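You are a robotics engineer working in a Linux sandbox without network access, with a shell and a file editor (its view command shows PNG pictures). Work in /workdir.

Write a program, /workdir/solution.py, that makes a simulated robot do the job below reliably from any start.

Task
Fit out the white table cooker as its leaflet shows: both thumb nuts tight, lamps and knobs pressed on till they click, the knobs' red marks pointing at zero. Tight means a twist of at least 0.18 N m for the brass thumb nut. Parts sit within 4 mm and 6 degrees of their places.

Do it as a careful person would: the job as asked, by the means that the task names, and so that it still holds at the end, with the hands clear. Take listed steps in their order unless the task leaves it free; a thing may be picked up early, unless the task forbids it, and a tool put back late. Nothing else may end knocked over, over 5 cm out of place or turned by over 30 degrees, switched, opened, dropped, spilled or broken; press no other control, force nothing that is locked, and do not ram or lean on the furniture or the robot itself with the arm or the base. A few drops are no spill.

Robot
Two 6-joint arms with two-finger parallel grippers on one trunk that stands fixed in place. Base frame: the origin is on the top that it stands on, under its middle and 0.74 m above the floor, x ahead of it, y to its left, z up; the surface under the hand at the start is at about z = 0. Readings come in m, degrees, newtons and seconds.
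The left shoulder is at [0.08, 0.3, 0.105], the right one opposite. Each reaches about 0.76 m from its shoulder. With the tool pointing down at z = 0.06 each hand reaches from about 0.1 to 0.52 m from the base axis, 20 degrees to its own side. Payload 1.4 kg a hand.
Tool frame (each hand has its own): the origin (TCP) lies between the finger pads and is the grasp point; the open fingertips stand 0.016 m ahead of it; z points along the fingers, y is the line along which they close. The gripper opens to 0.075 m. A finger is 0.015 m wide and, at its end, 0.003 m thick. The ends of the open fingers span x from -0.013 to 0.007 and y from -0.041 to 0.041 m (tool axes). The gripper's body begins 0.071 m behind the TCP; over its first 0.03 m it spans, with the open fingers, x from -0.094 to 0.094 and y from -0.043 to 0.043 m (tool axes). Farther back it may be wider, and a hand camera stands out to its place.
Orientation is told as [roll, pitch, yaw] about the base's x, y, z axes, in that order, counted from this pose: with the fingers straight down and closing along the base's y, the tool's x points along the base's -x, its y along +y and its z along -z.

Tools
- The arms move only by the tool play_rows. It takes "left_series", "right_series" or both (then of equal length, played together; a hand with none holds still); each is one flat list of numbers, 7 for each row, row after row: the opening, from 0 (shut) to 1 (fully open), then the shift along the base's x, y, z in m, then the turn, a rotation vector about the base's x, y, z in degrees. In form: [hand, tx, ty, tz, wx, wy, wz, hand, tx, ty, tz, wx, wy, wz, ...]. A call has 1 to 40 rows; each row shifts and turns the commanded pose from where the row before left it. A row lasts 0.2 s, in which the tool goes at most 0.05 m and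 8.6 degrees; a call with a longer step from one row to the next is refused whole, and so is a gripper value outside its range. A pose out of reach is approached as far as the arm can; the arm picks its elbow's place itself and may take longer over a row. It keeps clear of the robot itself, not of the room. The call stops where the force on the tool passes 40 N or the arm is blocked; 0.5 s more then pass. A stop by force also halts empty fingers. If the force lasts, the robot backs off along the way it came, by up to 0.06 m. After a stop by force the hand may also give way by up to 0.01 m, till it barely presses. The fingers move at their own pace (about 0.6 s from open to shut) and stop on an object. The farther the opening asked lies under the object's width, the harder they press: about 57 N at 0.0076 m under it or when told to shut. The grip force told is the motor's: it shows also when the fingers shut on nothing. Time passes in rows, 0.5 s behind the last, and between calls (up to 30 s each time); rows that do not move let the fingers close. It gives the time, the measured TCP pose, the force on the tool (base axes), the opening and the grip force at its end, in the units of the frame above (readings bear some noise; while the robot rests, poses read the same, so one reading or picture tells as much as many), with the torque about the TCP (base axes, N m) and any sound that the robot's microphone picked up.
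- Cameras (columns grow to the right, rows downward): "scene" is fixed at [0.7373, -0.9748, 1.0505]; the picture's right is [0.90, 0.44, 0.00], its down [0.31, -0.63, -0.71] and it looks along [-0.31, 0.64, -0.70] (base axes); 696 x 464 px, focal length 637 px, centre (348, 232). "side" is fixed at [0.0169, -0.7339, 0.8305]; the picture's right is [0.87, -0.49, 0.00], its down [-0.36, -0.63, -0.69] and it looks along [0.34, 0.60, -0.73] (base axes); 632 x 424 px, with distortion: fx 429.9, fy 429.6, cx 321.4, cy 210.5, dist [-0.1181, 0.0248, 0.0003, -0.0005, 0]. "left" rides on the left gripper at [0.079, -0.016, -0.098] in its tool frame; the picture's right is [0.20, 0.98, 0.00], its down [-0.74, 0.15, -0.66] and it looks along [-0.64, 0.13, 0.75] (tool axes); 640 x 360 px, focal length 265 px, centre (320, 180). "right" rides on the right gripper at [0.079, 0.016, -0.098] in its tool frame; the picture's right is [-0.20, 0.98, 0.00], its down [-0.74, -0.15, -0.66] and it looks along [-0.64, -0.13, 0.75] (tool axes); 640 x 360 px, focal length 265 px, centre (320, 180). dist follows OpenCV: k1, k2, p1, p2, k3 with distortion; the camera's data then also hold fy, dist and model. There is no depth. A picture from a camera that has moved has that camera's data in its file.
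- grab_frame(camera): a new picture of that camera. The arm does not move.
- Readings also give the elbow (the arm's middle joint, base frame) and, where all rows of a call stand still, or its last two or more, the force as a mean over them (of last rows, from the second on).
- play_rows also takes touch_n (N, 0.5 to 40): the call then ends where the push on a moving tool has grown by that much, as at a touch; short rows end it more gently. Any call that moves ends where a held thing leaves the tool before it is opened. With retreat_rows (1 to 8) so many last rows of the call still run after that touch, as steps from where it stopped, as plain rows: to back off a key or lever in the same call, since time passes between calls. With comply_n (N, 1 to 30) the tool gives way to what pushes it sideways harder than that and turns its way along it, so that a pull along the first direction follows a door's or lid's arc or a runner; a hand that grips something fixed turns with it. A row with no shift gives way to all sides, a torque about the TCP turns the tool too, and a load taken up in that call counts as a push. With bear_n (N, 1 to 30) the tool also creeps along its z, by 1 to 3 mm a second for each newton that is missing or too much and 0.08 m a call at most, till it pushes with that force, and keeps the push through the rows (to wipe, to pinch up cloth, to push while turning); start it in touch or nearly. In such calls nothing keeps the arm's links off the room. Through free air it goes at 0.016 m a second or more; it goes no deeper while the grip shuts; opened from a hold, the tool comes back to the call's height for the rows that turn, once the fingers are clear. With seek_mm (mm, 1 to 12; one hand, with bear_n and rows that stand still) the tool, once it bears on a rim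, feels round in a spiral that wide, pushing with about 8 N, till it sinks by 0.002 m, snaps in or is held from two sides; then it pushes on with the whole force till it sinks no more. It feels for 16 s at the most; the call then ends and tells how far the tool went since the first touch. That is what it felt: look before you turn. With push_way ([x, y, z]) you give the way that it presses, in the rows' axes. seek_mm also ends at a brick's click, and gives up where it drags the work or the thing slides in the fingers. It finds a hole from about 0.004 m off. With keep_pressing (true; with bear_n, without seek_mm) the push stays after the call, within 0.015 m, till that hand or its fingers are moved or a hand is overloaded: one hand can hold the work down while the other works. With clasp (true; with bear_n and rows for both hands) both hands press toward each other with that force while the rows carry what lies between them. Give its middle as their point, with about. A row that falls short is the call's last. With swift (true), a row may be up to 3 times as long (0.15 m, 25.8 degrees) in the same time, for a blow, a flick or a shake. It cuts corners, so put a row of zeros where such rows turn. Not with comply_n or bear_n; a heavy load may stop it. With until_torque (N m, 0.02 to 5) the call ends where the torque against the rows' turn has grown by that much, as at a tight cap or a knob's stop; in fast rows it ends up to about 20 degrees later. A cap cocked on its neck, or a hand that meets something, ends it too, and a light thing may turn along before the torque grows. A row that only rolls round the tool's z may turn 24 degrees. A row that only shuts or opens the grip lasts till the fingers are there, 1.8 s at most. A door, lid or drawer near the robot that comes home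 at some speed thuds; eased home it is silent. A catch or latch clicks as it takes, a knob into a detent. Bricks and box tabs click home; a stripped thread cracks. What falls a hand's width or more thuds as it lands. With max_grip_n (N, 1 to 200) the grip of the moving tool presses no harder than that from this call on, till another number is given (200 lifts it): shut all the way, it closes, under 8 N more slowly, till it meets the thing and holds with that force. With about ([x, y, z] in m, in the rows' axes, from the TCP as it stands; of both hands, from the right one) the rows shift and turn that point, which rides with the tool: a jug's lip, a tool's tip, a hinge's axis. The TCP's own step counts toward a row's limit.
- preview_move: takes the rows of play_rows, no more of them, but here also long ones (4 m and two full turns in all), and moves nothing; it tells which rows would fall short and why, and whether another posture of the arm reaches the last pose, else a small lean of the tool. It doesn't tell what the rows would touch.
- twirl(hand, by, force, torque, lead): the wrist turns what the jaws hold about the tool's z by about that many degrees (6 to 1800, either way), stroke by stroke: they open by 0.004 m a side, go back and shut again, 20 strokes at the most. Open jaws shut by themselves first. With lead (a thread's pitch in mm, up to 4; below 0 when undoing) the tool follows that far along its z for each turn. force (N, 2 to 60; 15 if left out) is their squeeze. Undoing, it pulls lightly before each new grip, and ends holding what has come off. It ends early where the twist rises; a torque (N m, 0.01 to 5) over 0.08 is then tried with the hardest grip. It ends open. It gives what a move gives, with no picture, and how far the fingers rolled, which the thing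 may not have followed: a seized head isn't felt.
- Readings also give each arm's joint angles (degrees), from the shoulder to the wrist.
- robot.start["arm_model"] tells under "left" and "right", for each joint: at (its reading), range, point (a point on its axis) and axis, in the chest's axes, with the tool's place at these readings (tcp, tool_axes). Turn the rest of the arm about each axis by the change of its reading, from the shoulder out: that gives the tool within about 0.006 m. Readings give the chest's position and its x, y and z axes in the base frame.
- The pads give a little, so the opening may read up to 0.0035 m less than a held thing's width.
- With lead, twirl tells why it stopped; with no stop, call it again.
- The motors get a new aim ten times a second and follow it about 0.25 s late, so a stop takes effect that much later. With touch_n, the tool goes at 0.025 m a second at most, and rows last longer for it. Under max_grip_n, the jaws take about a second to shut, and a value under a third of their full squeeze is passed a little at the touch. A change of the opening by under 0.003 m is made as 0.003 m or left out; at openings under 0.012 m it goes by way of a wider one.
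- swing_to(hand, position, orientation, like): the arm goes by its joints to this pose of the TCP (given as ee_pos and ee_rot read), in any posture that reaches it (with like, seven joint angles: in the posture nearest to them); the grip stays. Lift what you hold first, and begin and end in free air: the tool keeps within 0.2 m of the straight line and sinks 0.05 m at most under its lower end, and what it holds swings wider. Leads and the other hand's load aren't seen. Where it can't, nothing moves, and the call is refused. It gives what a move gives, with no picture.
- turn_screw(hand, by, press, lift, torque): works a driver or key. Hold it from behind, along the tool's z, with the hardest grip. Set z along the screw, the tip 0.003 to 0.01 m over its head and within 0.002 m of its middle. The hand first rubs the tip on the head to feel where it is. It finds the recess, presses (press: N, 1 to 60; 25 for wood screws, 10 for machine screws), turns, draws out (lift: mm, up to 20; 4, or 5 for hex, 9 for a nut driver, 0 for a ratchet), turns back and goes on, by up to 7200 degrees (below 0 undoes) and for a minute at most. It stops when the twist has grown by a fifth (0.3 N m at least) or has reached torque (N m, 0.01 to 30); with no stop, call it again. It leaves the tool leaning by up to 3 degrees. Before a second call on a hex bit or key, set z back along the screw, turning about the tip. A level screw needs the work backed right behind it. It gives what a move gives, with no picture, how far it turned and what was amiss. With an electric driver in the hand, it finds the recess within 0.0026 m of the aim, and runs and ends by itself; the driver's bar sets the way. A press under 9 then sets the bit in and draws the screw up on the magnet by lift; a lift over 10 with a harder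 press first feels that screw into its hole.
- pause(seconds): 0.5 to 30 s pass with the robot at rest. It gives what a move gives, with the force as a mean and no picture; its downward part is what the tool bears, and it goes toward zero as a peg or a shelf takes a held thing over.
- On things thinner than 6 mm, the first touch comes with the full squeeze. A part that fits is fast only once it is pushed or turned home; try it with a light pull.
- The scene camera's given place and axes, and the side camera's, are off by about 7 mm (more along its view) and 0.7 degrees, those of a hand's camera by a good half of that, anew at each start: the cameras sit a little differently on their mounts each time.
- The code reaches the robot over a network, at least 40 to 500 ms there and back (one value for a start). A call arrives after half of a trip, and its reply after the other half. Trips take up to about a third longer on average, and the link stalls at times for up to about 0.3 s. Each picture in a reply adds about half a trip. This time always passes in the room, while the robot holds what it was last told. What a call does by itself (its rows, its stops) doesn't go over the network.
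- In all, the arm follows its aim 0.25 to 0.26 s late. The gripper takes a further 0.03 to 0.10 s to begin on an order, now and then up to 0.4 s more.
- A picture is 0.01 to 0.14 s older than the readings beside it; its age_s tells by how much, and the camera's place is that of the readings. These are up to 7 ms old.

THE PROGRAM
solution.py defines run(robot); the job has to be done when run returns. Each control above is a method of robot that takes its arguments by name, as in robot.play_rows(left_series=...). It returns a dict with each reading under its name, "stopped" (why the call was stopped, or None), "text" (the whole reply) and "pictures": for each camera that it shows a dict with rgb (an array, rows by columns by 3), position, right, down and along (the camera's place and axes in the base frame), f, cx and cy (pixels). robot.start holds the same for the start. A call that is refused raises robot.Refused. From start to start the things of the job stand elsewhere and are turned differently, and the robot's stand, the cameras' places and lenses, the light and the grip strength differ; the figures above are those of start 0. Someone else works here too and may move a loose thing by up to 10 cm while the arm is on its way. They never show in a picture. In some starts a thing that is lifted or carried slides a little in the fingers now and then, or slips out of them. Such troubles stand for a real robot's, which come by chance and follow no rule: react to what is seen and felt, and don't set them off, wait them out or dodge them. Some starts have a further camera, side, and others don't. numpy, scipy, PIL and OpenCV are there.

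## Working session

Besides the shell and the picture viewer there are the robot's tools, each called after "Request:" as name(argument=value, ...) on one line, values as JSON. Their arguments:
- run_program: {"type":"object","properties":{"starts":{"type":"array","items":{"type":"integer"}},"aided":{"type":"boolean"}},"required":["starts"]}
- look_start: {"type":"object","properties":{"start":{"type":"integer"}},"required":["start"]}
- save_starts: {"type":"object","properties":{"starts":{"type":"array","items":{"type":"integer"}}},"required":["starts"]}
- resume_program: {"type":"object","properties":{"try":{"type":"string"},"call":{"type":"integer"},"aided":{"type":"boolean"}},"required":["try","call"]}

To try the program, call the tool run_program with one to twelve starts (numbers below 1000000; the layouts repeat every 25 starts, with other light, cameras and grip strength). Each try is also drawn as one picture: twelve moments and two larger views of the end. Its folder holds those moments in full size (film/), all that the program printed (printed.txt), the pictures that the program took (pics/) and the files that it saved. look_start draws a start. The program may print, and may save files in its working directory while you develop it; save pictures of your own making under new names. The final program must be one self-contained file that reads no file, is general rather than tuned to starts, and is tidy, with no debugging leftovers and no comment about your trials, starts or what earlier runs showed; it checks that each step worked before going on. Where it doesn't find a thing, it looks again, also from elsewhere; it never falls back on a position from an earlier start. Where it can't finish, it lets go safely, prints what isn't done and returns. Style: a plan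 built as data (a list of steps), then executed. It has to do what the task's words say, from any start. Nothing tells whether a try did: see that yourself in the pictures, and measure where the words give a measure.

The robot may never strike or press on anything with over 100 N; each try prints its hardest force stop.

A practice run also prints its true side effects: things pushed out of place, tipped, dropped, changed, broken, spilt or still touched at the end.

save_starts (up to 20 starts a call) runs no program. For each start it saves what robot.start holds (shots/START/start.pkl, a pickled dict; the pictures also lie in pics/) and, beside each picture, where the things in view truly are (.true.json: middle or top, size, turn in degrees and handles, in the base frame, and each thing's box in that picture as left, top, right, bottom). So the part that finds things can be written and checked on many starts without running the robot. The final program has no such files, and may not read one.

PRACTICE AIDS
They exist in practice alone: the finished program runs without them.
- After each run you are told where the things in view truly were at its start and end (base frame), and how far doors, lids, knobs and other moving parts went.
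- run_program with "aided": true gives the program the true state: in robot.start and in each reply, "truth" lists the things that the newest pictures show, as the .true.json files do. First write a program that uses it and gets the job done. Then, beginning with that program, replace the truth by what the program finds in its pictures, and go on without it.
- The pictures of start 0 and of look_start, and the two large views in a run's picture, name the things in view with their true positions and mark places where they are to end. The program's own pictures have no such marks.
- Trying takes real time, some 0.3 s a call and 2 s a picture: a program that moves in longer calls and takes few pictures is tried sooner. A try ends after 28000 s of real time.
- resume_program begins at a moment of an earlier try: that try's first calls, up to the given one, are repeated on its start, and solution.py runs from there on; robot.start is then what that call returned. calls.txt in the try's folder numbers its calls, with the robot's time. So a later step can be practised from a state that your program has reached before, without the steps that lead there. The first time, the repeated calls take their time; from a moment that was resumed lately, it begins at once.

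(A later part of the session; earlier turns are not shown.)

```bash
cd /workdir; cat src/i_plan.py src/j_job.py; cat dev/lib.py dev/rec.py dev/sv.py dev/s2.py dev/s2.sh dev/s3.py dev/p1.py dev/mont.py solution.py
```

```text
# ------------------------------------------------------------------------------------------------
# The plan, and choosing how to hold a thing
# ------------------------------------------------------------------------------------------------

class Step:
    """One part and its place in the pan's frame (mm).

    engage is how far above its place the part meets what guides it; slack how far above it may be let go.
    host is the step whose part has the hole or the shaft that this one goes on.
    """

    def __init__(self, name, kind, at, engage, slack, finish="lay", host=None):
        self.name, self.kind, self.finish, self.host = name, kind, finish, host
        self.place, self.engage, self.slack = shift(*np.array(at) * MM), engage * MM, slack * MM


def both_sides(name, kind, at, z, *numbers, hosts=(None, None), **options):
    return [Step(f"{word} {name}", kind, (at[0], side * at[1], z), *numbers, host=host, **options)
            for word, side, host in zip(("right", "left"), (-1, 1), hosts)]


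REGULATOR_STEPS = both_sides("regulator", REGULATOR, REGULATOR_AT, 8, 6, 2)
PANEL_STEP = Step("control panel", PANEL, (STUD_AT[0], 0, 39), 16, 0)
PLAN = [
    *(Step(f"spring {k + 1}", SPRING, (*at, 8), 10.5, 4) for k, at in enumerate(PEGS_AT)),
    Step("capacitor", CAPACITOR, (*CAPACITOR_AT, 8), 6, 2),
    Step("terminal block", TERMINAL, (*TERMINAL_AT, 8), 6, 2),
    *REGULATOR_STEPS,
    *both_sides("element", ELEMENT, ELEMENT_AT, 28, 11, 0),
    PANEL_STEP,
    *both_sides("thumb nut", NUT, STUD_AT, 42, 11, 0, finish="screw"),
    Step("orange lamp", LAMPS["orange"], (STUD_AT[0], -LAMP_AT, 25), 17, 6, "press", PANEL_STEP),
    Step("red lamp", LAMPS["red"], (STUD_AT[0], LAMP_AT, 25), 17, 6, "press", PANEL_STEP),
    *both_sides("knob", KNOB, REGULATOR_AT, 43, 12, 0, finish="press", hosts=REGULATOR_STEPS),
]

HOVER = 30 * MM
GAPS = (4.5 * MM, 2.2 * MM)
STEEPEST = 52 * DEG


def tilt_of(tools):
    return np.arccos(-tools[..., 2, 2].clip(-1, 1))


def rate(hand, tools, widths, terrain, gap=GAPS[1], hover=HOVER):
    """How well a hand can come down to each tool frame and work its fingers there: 1.5 at best, -9 if not at all."""
    shape, quality = tools.shape[:-2], np.full(tools.shape[:-2], -9.0).ravel()
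    tools, widths = tools.reshape(-1, 4, 4), np.broadcast_to(widths, shape).ravel()
    usable = np.flatnonzero((tilt_of(tools) < STEEPEST) & (np.abs(tools[:, 2, 1]) < 0.45))
    for k in np.array_split(usable, len(usable) // 2000 + 1):
        room = np.minimum(*(room_in_joints(hand.arm.posture(shift(z=z) @ tools[k])) for z in (0, hover)))
        k, room = k[room > 0.5 * DEG], room[room > 0.5 * DEG]
        tips = np.minimum(*(headroom(TIP_POINTS, tools[k], widths[k] + g, terrain, terrain.near) for g in (0, 2 * gap)))
        k, room, tips = k[tips > 0], room[tips > 0], tips[tips > 0]
        body = headroom(BODY_POINTS, tools[k], widths[k] + 2 * gap, terrain, terrain.near)
        cramped = np.minimum(headroom(TIP_POINTS[::3], tools[k], widths[k] + 2 * gap, terrain, terrain.wide),
                             headroom(BODY_POINTS, tools[k], widths[k] + 2 * gap, terrain, terrain.wide))
        quality[k] = np.where(body > 0, 1.5 - 0.45 * (tilt_of(tools[k]) / (45 * DEG)) ** 2
                              - 0.6 * (1 - room / (10 * DEG)).clip(0) - 0.25 * (2.5 - tips / MM).clip(0)
                              - 0.12 * (4 - body / MM).clip(0) - 0.05 * (-cramped / MM).clip(0, 6), -9)
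    return quality.reshape(shape)


class Planner:
    """Weighs the ways of bringing one thing to its place: at once, or by putting it down and taking it anew."""

    GOOD = 0.35

    def __init__(self, hands, step, goal, terrain):
        self.hands, self.step, self.kind, self.terrain = hands, step, step.kind, terrain
        self.goals = np.array([shift(z=z) @ goal @ S for z in sorted({0, step.slack}) for S in step.kind.same])
        self.early = 0.2 * (self.goals[:, 2, 3] - np.tile((goal @ step.kind.same)[:, 2, 3], 2)[:len(self.goals)] > MM)
        self.firm = -0.04 * (self.kind.depths.max() - self.kind.depths) / MM
        self.rng = np.random.default_rng(0)
        self.at_goal = {hand: self.rate_goals(hand, self.kind.grasps, self.kind.widths).max(0) + self.firm
                        for hand in hands}

    def rate_goals(self, hand, grasps, widths):
        """Quality for each of the goal frames and each grasp."""
        tools = self.goals[:, None] @ grasps
        quality = rate(hand, tools, widths, self.terrain, hover=self.step.engage + 15 * MM) - self.early[:, None]
        if self.step.finish == "screw":
            for angle in (-50 * DEG, 50 * DEG):
                quality = np.minimum(quality, rate(hand, tools @ turn(EZ, angle), widths, self.terrain))
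            quality[tilt_of(tools) > 5 * DEG] = -9
        return quality

    def free_spots(self):
        """The roomiest places on the bench, the boards, the pan's floor and the panel."""
        top = self.terrain.top
        level = (self.terrain.near - cv2.erode(top, np.ones((3, 3), np.uint8)) < 0.3 * MM) & (top > -MM)
        room = cv2.distanceTransform((level & ((top < 10 * MM) | (np.abs(top - 42 * MM) < 2 * MM))).astype(np.uint8),
                                     cv2.DIST_L2, 3) * MM
        spots = grid((0.28, self.goals[0, 1, 3] * 0.1), (0.17, 0.44), 4 * MM).reshape(-1, 3)
        spots[:, 2] = self.terrain.height(spots)
        room, chosen = room[self.terrain.cell(spots)].clip(0, self.kind.shape.reach + 0.04), []
        while room.max() > self.kind.shape.reach * 0.9 + 3 * MM and len(chosen) < 24:
            chosen.append(np.r_[spots[room.argmax()], room.max()])
            room[np.linalg.norm(spots - chosen[-1][:3], axis=1) < 0.06] = 0
        return np.array(chosen).reshape(-1, 4)

    def ways_to_rest(self, grasps, merit):
        """The best ways of letting go over the origin: grasp index, frame at rest, frame at the release."""
        kind, ways = self.kind, []
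        rolls = np.array(turns_about(EZ, 24)) if kind.is_round else np.eye(4)[None]
        for up in kind.rests:
            rests = kind.resting(up) @ (kind.same if kind.spins else kind.same[:, None] @ rolls).reshape(-1, 4, 4)
            if abs(up[2]) > 0.99:
                rests = rests[np.unique(np.round(rests[:, 2, 2]), return_index=True)[1]]
            tools = rests[:, None] @ grasps
            tilt = np.where(np.abs(tools[..., 2, 1]) < 0.15, tilt_of(tools), math.pi)
            score = merit - 0.45 * ((tilt - 15 * DEG).clip(0) / (45 * DEG)) ** 2 + self.rng.uniform(0, 0.1, tilt.shape)
            for i, k in zip(*np.unravel_index(np.argsort(-score, None)[:24], score.shape)):
                corners, middle = apply(rests[i], kind.shape.corners), apply(rests[i], kind.shape.middle)
                ahead = unit(tools[i, k, :3, 2] * [1, 1, 0] + 1e-9)
                tipping = math.atan2((corners[corners[:, 2] < MM] @ ahead).max(), middle[2])
                lean = np.clip(tilt[i, k] - 28 * DEG, 0, min(0.6 * tipping, 30 * DEG))
                leaning = shift(*middle) @ turn(np.cross(ahead, -EZ), lean) @ shift(*-middle) @ rests[i]
                if tilt[i, k] - lean < STEEPEST:
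                    ways.append((k, rests[i], shift(z=-apply(leaning, kind.shape.corners)[:, 2].min()) @ leaning))
        return ways

    def prospects(self, poses):
        """How near a thing at rest in each of these poses is to its place."""
        kind = self.kind
        frames = (poses[:, None] @ kind.same[::3 if kind.spins else 1])[:, :, None]
        rights = np.arccos(-kind.grasps[:, 2, 2].clip(-1, 1)) < 58 * DEG
        value = np.zeros(len(poses))
        for hand in self.hands:
            for bonus, merit in ((1.5, self.at_goal[hand]), (0.2, np.where(rights, 1 + self.firm, -9))):
                tilts = tilt_of(frames @ kind.grasps[::1][merit > self.GOOD]) if (merit > self.GOOD).any() else None
                if tilts is None:
                    continue
                usable = np.flatnonzero(merit > self.GOOD)
                score = merit[usable] - 0.45 * (tilts.min(1) / (45 * DEG)) ** 2 + self.rng.uniform(0, 0.3, len(usable))
                picked = usable[np.argsort(-score, 1)[:, :16]]
                quality = rate(hand, frames @ kind.grasps[picked][:, None], kind.widths[picked][:, None], self.terrain)
                quality = np.minimum(quality.max(1), merit[picked]).max(1)
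                value = np.maximum(value, np.where(quality > self.GOOD, quality + bonus, 0))
        return value

    def stopover(self, hand, grasps, widths, merit):
        """The best way to put the thing down: quality, prospect, grasp index, frames at rest and at the release."""
        ways, spots = self.ways_to_rest(grasps, merit), self.free_spots()
        if not ways or not len(spots):
            return -9, 0, 0, None, None
        index, rests, releases = map(np.array, zip(*ways))
        places = np.array([[shift(*spot[:3]) @ turn(EZ, a * DEG) for a in range(0, 360, 20)] for spot in spots])
        quality = rate(hand, places[:, :, None] @ (releases @ grasps[index]), widths[index], self.terrain, GAPS[0])
        quality = np.minimum(quality - 0.3 * (1 - spots[:, 3, None, None] / spots[0, 3]), merit[index])
        ups = np.round(rests[:, 2, 2])
        picks = []
        for spot, up in itertools.product(range(len(spots)), np.unique(ups)):
            own = np.where(ups == up, quality[spot], -9)
            picks += [(spot, yaw, own[yaw].argmax()) for yaw in np.argsort(-own.max(1))[:8] if own[yaw].max() > 0]
        if not picks:
            return -9, 0, 0, None, None
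        spot, yaw, way = np.array(picks).T
        poses = places[spot, yaw] @ rests[way]
        prospect = self.prospects(poses)
        carried = np.linalg.norm(poses[:, :2, 3] - (self.goals[0, :2, 3] + hand.tool[:2, 3]) / 2, axis=1)
        k = np.argmax(quality[spot, yaw, way] + prospect - 0.5 * carried)
        return (quality[spot[k], yaw[k], way[k]], prospect[k], index[way[k]], poses[k],
                places[spot[k], yaw[k]] @ releases[way[k]])

    def pick(self, pose, shunned=()):
        """The best way to take the thing: score, hand, the tool's frame in the thing's, its width, the finger gap."""
        kind, choices, ratings = self.kind, [], {}
        tools = (pose @ kind.same)[:, None] @ kind.grasps
        for hand in self.hands:
            quality = np.array([rate(hand, tools, kind.widths, self.terrain, gap) - 0.2 * k
                                for k, gap in enumerate(GAPS)])
            for tool in shunned:
                quality -= 0.3 * (np.einsum("skij,ij->sk", tools[..., :3, :3], tool[:3, :3]) > 2.85)
            ratings[hand], best = quality, quality.max((0, 1)) + self.firm
            both = np.minimum(best, self.at_goal[hand])
            k = np.argmax(both + 0.3 * (best + self.at_goal[hand]))
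            choices.append((both[k], hand, k))
        if max(choice[0] for choice in choices) < 0.75:
            for hand in self.hands:
                best = ratings[hand].max((0, 1)) + self.firm
                usable = np.flatnonzero(best > -0.3)
                if len(usable):
                    quality, prospect, k, *_ = self.stopover(hand, kind.grasps[usable], kind.widths[usable], best[usable])
                    choices.append((min(quality, 1.1) - 0.35 + 0.25 * (min(prospect, 2.5) - 2.5), hand, usable[k]))
        score, hand, k = max(choices, key=lambda choice: choice[0])
        gap, same = np.unravel_index(ratings[hand][:, :, k].argmax(), ratings[hand].shape[:2])
        if TRACE: print("  plan", kind.name, [(round(c[0], 2), c[1].name) for c in choices], "tilt", round(tilt_of(tools[same, k]) / DEG))
        return score, hand, kind.same[same] @ kind.grasps[k], kind.widths[k], GAPS[gap]


# ------------------------------------------------------------------------------------------------
# The job
# ------------------------------------------------------------------------------------------------

class Job:
    def __init__(self, robot):
        self.robot = robot
        self.hands = [Hand(robot, name) for name in HANDS[::-1]]
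        self.things, self.pan = [], None

    def survey(self):
        """Finds the pan, calibrates both arms on it, and finds the bench, the boards and the parts."""
        unknown = Terrain([Thing(BENCH, shift(0.65, z=0.06)), Thing(STAND, np.eye(4))])
        views = {}
        for hand in self.hands:
            hand.follow(hand.arch(hand.q, hand.ready(20), unknown, 0.03))
        for hand in self.hands:
            views[hand] = self.calibrate(hand, unknown)
        everything = sum(views.values(), [])
        pan = self.pan.pose
        self.things += [Thing(BENCH, find_front_edge(everything, pan)), Thing(STAND, self.hands[0].arm.base)]
        for hand, kind in zip(self.hands, (RACK, BOARD)):
            pose = find_board(kind, views[hand][-7:], self.things, apply(pan, [-0.03, 0.335 * hand.side, 0]))
            if pose is not None:
                self.things.append(Thing(kind, pose))
        if TRACE: self.views = everything
        return everything

    def calibrate(self, hand, terrain):
        calibration, views = Calibration(hand.arm), []
        for x, y in ((0.33, 0.03), (0.33, 0.12), (0.25, 0.0), (0.42, 0.05), (0.33, -0.08)):
            centre = np.array([x, y * hand.side, 0])
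            area = grid(centre, (0.14, 0.16), 0.04, 0.07).reshape(-1, 3)
            hand.travel(hand.viewpoints(area, 1, terrain, nearest=0.17, margin=0.05)[0], terrain, margin=0.04)
            views.append(hand.view())
            seen = calibration.find_pan(views[-1], centre)
            if seen is not None:
                break
        else:
            raise Trouble("the cooker's pan is not to be found")
        if self.pan is None:
            self.pan = Thing(PAN, shift(*seen[:2, 3]) @ turn(EZ, yaw_of(seen)))
            self.things.append(self.pan)
        pan = self.pan.pose
        calibration.add(views[-1], pan, seen)
        bare = Terrain([Thing(BENCH, shift(0.65)), Thing(STAND, np.eye(4)), self.pan])
        bare.wide = terrain.wide
        areas = ((-0.04, 0.05), (0.2, 0.14), 7, 1.2), ((0, 0.36), (0.19, 0.15), 7, 0.0)
        for (x, y), half, count, variety in areas:
            area = grid(pan[:2, 3] + (x, y * hand.side), half, 0.03, 0.02).reshape(-1, 3)
            for k, tool in enumerate(hand.viewpoints(area, count, bare, views, 0.15, 0.03, variety)):
                hand.opening = (0.25, 0.6, 1.0)[k % 3] if y < 0.2 else 0.0
                hand.travel(tool, terrain, margin=0.025)
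                views.append(hand.view())
                calibration.add(views[-1], pan)
        calibration.finish(views, pan)
        hand.follow(hand.arch(hand.q, hand.ready(20), terrain, 0.02))
        return views
# loads the src modules into one namespace
import sys,glob,pickle,json,time,os; sys.path.insert(0,'/workdir/dev')
from mont import mont
for _f in sorted(glob.glob('/workdir/src/[a-z]_*.py')): exec(compile(open(_f).read(),_f,'exec'))
np.set_printoptions(precision=3,suppress=True,linewidth=170)
def bgr(i): return np.ascontiguousarray(i[...,::-1])
# logging wrapper round the robot (development only)
import pickle,cv2,numpy as np,time
class Log:
    def __init__(s,robot,path='log.pkl'):
        s._r=robot;s.start=robot.start;s.Refused=robot.Refused;s._f=open(path,'wb');s.n=0;s._put('start',{},robot.start)
    def _put(s,n,k,r):
        r=dict(r)
        if 'pictures' in r: r['pictures']={c:{**p,'rgb':cv2.imencode('.png',np.asarray(p['rgb']),[cv2.IMWRITE_PNG_COMPRESSION,1])[1]} for c,p in r['pictures'].items()}
        pickle.dump((n,k,r),s._f);s._f.flush()
    def note(s,**k): s._put('note',k,{})
    def __getattr__(s,n):
        def f(**k):
            try: r=getattr(s._r,n)(**k)
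            except s.Refused as e: s._put(n,k,{'refused':str(e)});raise
            s.n+=1;s._put(n,k,r);return r
        return f
def read(d,pics=True):
    out=[]
    with open(d+'/log.pkl','rb') as f:
        while True:
            try: n,k,r=pickle.load(f)
            except Exception: break
            if pics:
                for p in r.get('pictures',{}).values(): p['rgb']=cv2.imdecode(p['rgb'],1)
            out.append((n,k,r))
    return out
from lib import *
import lib
def load(d):
    th,views,logs=pickle.load(open(d+'/survey.pkl','rb'))
    return th,views,logs
KINDS={k.name:k for k in [PAN,BOARD,RACK,REST,STAND,BENCH,SPRING,CAPACITOR,TERMINAL,REGULATOR,ELEMENT,PANEL,NUT,KNOB,*LAMPS.values()]}
def draw(view,things,s=1,col=(0,255,0)):
    im=bgr((view.image*view.arm.white).clip(0,255).astype(np.uint8))
    if s!=1: im=cv2.resize(im,None,fx=s,fy=s,interpolation=cv2.INTER_CUBIC)
    for th in things:
        sh,T=th.kind.shape,th.pose
        k=sh.outline(apply(inv(T),view.eye))[0];X=apply(T,sh.points[k]);X=X[(X-view.eye)@view.frame[:3,2]>.02]
        for u in (view.project(X)+.5)*s-.5:
            if 0<=u[0]<im.shape[1]-1 and 0<=u[1]<im.shape[0]-1: im[int(u[1]+.5),int(u[0]+.5)]=col
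    return im
def crop(w,things,X,half=.03,size=300):
    u=w.project(np.array(X));s=size/2/(half/((X-w.eye)@w.frame[:3,2])*w.focal)
    im=cv2.warpAffine(bgr((w.image*w.arm.white).clip(0,255).astype(np.uint8)),np.array([[s,0,size/2-u[0]*s],[0,s,size/2-u[1]*s]]),(size,size),flags=cv2.INTER_CUBIC)
    for th in things:
        sh,T=th.kind.shape,th.pose
        for p in (w.project(apply(T,sh.points[sh.outline(apply(inv(T),w.eye))[0]]))-u)*s+size/2:
            if 0<=p[0]<size-1 and 0<=p[1]<size-1: im[int(p[1]+.5),int(p[0]+.5)]=(0,255,0)
    return im
def truths(s):
    o={}
    for f in glob.glob(f'/workdir/shots/{s%25}/pics/*.true.json'):
        for t in json.load(open(f))['things']: o[tuple(t['centre'])]=t
    return list(o.values())
def to_true(s,pan):
    t=[t for t in truths(s) if 'pan' in t['name']][0]
    return shift(*t['centre'][:2])@turn(EZ,(t['yaw']-90)*DEG)@inv(pan)
SURV=sorted(glob.glob('/workdir/runs/011_start*'))
def world(s):
    th,views,logs=load(f'/workdir/runs/011_start{s}')
    return [Thing(KINDS[n],p) for n,p in th],views
ALLS=[int(d.split('start')[1]) for d in SURV]
from sv import *
args=[a for a in sys.argv[1:] if a!='v'];lib.TRACE=1+('v' in sys.argv)
RES={}
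for s in list(map(int,args)) or ALLS:
    th,views=world(s);pan=th[0].pose;M=to_true(s,pan);t=time.time()
    want=[PANEL,*[ELEMENT,REGULATOR,NUT,KNOB]*2,*[SPRING]*6,*LAMPS.values(),CAPACITOR,TERMINAL]
    F=search(want,views,th,pan[:2,3]+[-0.03,0],(.23,.56));RES[s]=[(f.kind.name,f.pose) for f in F]
    for f in F: want.remove(f.kind)
    print(s,'%.1fs'%(time.time()-t),'missing',[k.name for k in want]);TR=truths(s);errs=[]
    mid=lambda f:f.middle if f.kind is not ELEMENT else apply(f.pose,[-.012,0,.0145])
    pairs=[(m,np.array(min(TR,key=lambda t:norm(t['centre']-m))['centre'])) for m in (apply(M,mid(f)) for f in F)];pairs=[p for p in pairs if norm(p[0]-p[1])<.007]
    c=apply(M,pan[:3,3]);a=np.median([np.cross(p-c,q-p)[2]/norm(p-c)**2 for p,q in pairs]);M=shift(*c)@turn(EZ,a)@shift(*-c)@M
    for f in F:
        m=apply(M,f.middle if f.kind is not ELEMENT else apply(f.pose,[-.012,0,.0145]));tr=min(TR,key=lambda t:norm(t['centre']-m));e=(m-tr['centre'])/MM;tilt=math.acos(f.pose[2,2].clip(-1,1))/DEG
        line='  %-16s'%f.kind.name+str((m/MM).round())+' tilt %.0f yaw %.0f'%(tilt,yaw_of(M@f.pose)/DEG)+' sup %.2f mean %.1f'%(f.support,f.mean)
        if norm(e)<18:
            t2=min(tilt,180-tilt) if f.kind in(SPRING,CAPACITOR) else tilt
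            dy=wrap(yaw_of(M@f.pose)-(tr['yaw']-(180 if f.kind is ELEMENT else 90))*DEG,2*math.pi/(2 if f.kind in(CAPACITOR,TERMINAL) else 1))/DEG if tr['tilt']<5 and not f.kind.spins else 0
            errs.append(e)
            if f.support<.5 or norm(e)>2.5 or abs(t2-tr['tilt'])>5 or abs(dy)>6 or f.kind.name.split()[-1] not in tr['name']: print(line,'BAD',tr['name'],e.round(1),tr['tilt'],round(dy))
        elif f.kind not in(NUT,KNOB,*LAMPS.values()): print(line,'FALSE')
        elif tilt>1 or f.support<.55: print(line)
    pickle.dump(RES[s],open(f'/tmp/RES{s}.pkl','wb'))
export OMP_NUM_THREADS=1; cd /workdir
(python3 dev/s2.py 51 56 57 58 60 61 > /tmp/o1 2>&1 &  python3 dev/s2.py 62 64 65 67 69 73 > /tmp/o2 2>&1; wait); cat /tmp/o1 /tmp/o2
# crops of given places: args start:name-substring (missing things from truth) or start:orange/red
from sv import *
ims=[];LP=pickle.load(open('/tmp/LP.pkl','rb'))
for a in sys.argv[1:]:
    s,n,*idx=a.split(':');s=int(s);th,views=world(s);M=to_true(s,th[0].pose);F=[Thing(KINDS[k],p) for k,p in pickle.load(open(f'/tmp/RES{s}.pkl','rb'))]
    if n in('orange','red'): X=LP[s,n]
    elif idx: X=apply(inv(M),np.array([float(v) for v in idx])*MM)
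    else: X=max((apply(inv(M),t['centre']) for t in truths(s) if n in t['name']),key=lambda X:min(norm(X-f.middle) for f in F))
    V=best_views(views,X,4);print(a,(X/MM).round(),len(best_views(views,X,14)),[round(norm(v.eye-X),2) for v in V])
    row=[crop(v,[f for f in F if norm(f.middle-X)<.02],X,.03,180) for v in V];ims+=row+[np.zeros((180,180,3),np.uint8)]*(4-len(row))
mont(ims,8,'v/a.png',1)
# dry run of the planner on surveyed worlds
from sv import *
from rec import read
lib.TRACE=False
for s in map(int,sys.argv[1:]):
    th,views=world(s);F=[Thing(KINDS[n],p) for n,p in pickle.load(open(f'/tmp/RES{s}.pkl','rb'))];pan=th[0].pose
    st=read(f'runs/011_start{s}')[0][2];R=type('r',(),{'start':st});hands=[Hand(R,n) for n in HANDS[::-1]];hands[0].arm=views[0].arm;hands[1].arm=views[-1].arm
    th+=[Thing(REST,shift(z=-f.pose[2,3])@f.pose) for f in F if f.kind is PANEL];th+=F;out=[];t=time.time()
    for step in PLAN:
        goal=pan@step.place;C=[f for f in F if f.kind is step.kind and f.slot is None]
        if not C: out.append(step.name+':none');continue
        f=min(C,key=lambda f:norm(f.middle-goal[:3,3])+(abs(f.pose[2,2])<.99));o=step.name+':'
        for n in range(5):
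            P=Planner(hands,step,goal,Terrain([g for g in th if g is not f]));sc,h,G,w,gp=P.pick(f.pose)
            o+=' %s%.1f/t%.0f'%(h.name[0],sc,tilt_of(f.pose@G)/DEG)
            if sc<-2: o+=' FAIL';break
            q=P.rate_goals(h,G[None],w)[:,0]
            if q.max()>.2: f.pose=goal;f.slot=step;o+='>%.1f/t%.0f'%(q.max(),tilt_of(P.goals[q.argmax()]@G)/DEG);break
            q,pr,k,rest,rel=P.stopover(h,G[None],np.array([w]),np.ones(1))
            if rest is None: o+=' NOSTOP';break
            f.pose=rest;o+='~(%.0f,%.0f up%.0f q%.1f p%.1f)'%(*(f.middle[:2]/MM),rest[2,2],q,pr)
        f.slot=step;f.pose=goal;out.append(o)
    print(s,'%.0fs'%(time.time()-t),' | '.join(out))
import sys,glob,cv2,numpy as np
def mont(ims,cols,out,s=1):
    ims=[cv2.imread(p) if isinstance(p,str) else p for p in ims]
    if s!=1: ims=[cv2.resize(i,None,fx=s,fy=s,interpolation=cv2.INTER_CUBIC if s>1 else cv2.INTER_AREA) for i in ims]
    H=max(i.shape[0] for i in ims);W=max(i.shape[1] for i in ims)
    rows=-(-len(ims)//cols);M=np.zeros((rows*H,cols*W,3),np.uint8)
    for k,i in enumerate(ims): M[k//cols*H:k//cols*H+i.shape[0],k%cols*W:k%cols*W+i.shape[1]]=i
    cv2.imwrite(out,M)
if __name__=='__main__':
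    mont(sys.argv[4:],int(sys.argv[2]),sys.argv[1],float(sys.argv[3]))
import sys; sys.path.insert(0,'/workdir/dev')
from lib import *
import lib
from rec import Log
def run(robot):
    lib.TRACE=True;robot=Log(robot);job=Job(robot);t=time.process_time()
    job.survey()
    pickle.dump(([(th.kind.name,th.pose) for th in job.things],job.views,[h.log for h in job.hands]),open('survey.pkl','wb'))
```

View /workdir/start0/pics/000_scene.png

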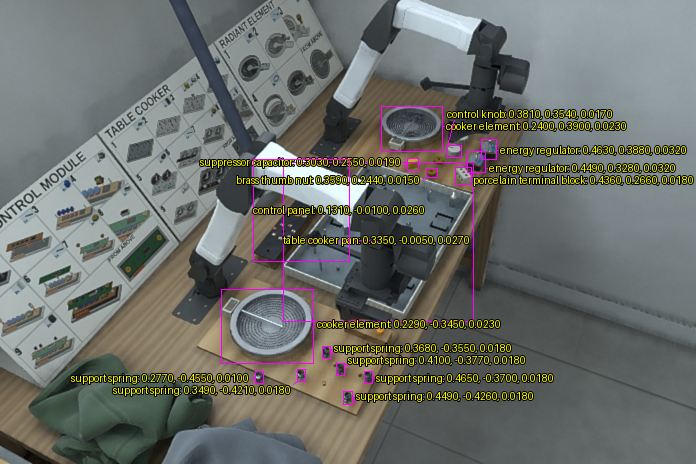

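```bash
cd /workdir; ls; ls runs | tail -30; ls v | head -80; sh dev/s2.sh
```

```text
dev
pics
runs
shots
solution.py
src
start0
v
vz.py
003_start1
004_start0
005_start0
006_start0
006_start1
006_start11
006_start3
006_start5
006_start8
007_start27
007_start37
007_start39
008_start52
009_start52
010_start53
011_start51
011_start56
011_start57
011_start58
011_start60
011_start61
011_start62
011_start64
011_start65
011_start67
011_start69
011_start73
a.png
b.png
c.png
h0.png
h10.png
h15.png
h20.png
h5.png
layouts.txt
m0.png
m12.png
m18.png
m24.png
m6.png
51 20.0s missing []
  orange lamp     [ 474. -212.   23.] tilt 12 yaw -15 sup 0.82 mean 2.7
56 19.3s missing []
57 20.9s missing []
  support spring  [ 211. -467.    7.] tilt 90 yaw 111 sup 0.38 mean 2.8 BAD support spring [1.4 0.4 0.3] 90 0
58 23.8s missing []
  support spring  [ 254. -225.    7.] tilt 90 yaw -88 sup 0.49 mean 3.5 BAD support spring [ 0.  -0.6  0.3] 90 0
  terminal block  [503. 235.   9.] tilt 180 yaw -155 sup 0.36 mean 2.6 BAD porcelain terminal block [ 2.6 -2.2 -1.5] 90 0
60 24.6s missing []
  red lamp        [ 398. -283.   30.] tilt 68 yaw -69 sup 0.51 mean 0.9
61 23.4s missing []
62 19.7s missing []
  knob            [390. 443.  12.] tilt 20 yaw 71 sup 0.71 mean 5.3
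  support spring  [ 430. -227.    7.] tilt 90 yaw 112 sup 0.35 mean 3.4 BAD support spring [0.5 1.2 0.3] 90 0
64 22.9s missing ['red lamp']
  orange lamp     [ 440. -230.    7.] tilt 79 yaw -97 sup 0.81 mean 2.4
65 20.7s missing []
67 27.5s missing []
  knob            [390. 444.  12.] tilt 20 yaw -50 sup 0.77 mean 5.4
  orange lamp     [ 470. -225.    7.] tilt 79 yaw 88 sup 0.79 mean 2.9
69 18.7s missing []
  support spring  [ 392. -221.    7.] tilt 90 yaw 100 sup 0.36 mean 2.8 BAD support spring [2.5 0.5 0.3] 90 0
  knob            [373. 445.  14.] tilt 21 yaw 23 sup 0.88 mean 5.3
73 23.0s missing []
  energy regulator[452. 403.  31.] tilt 0 yaw -0 sup 0.65 mean 4.7 BAD energy regulator [ 2.5  0.9 -0.8] 0 0
```

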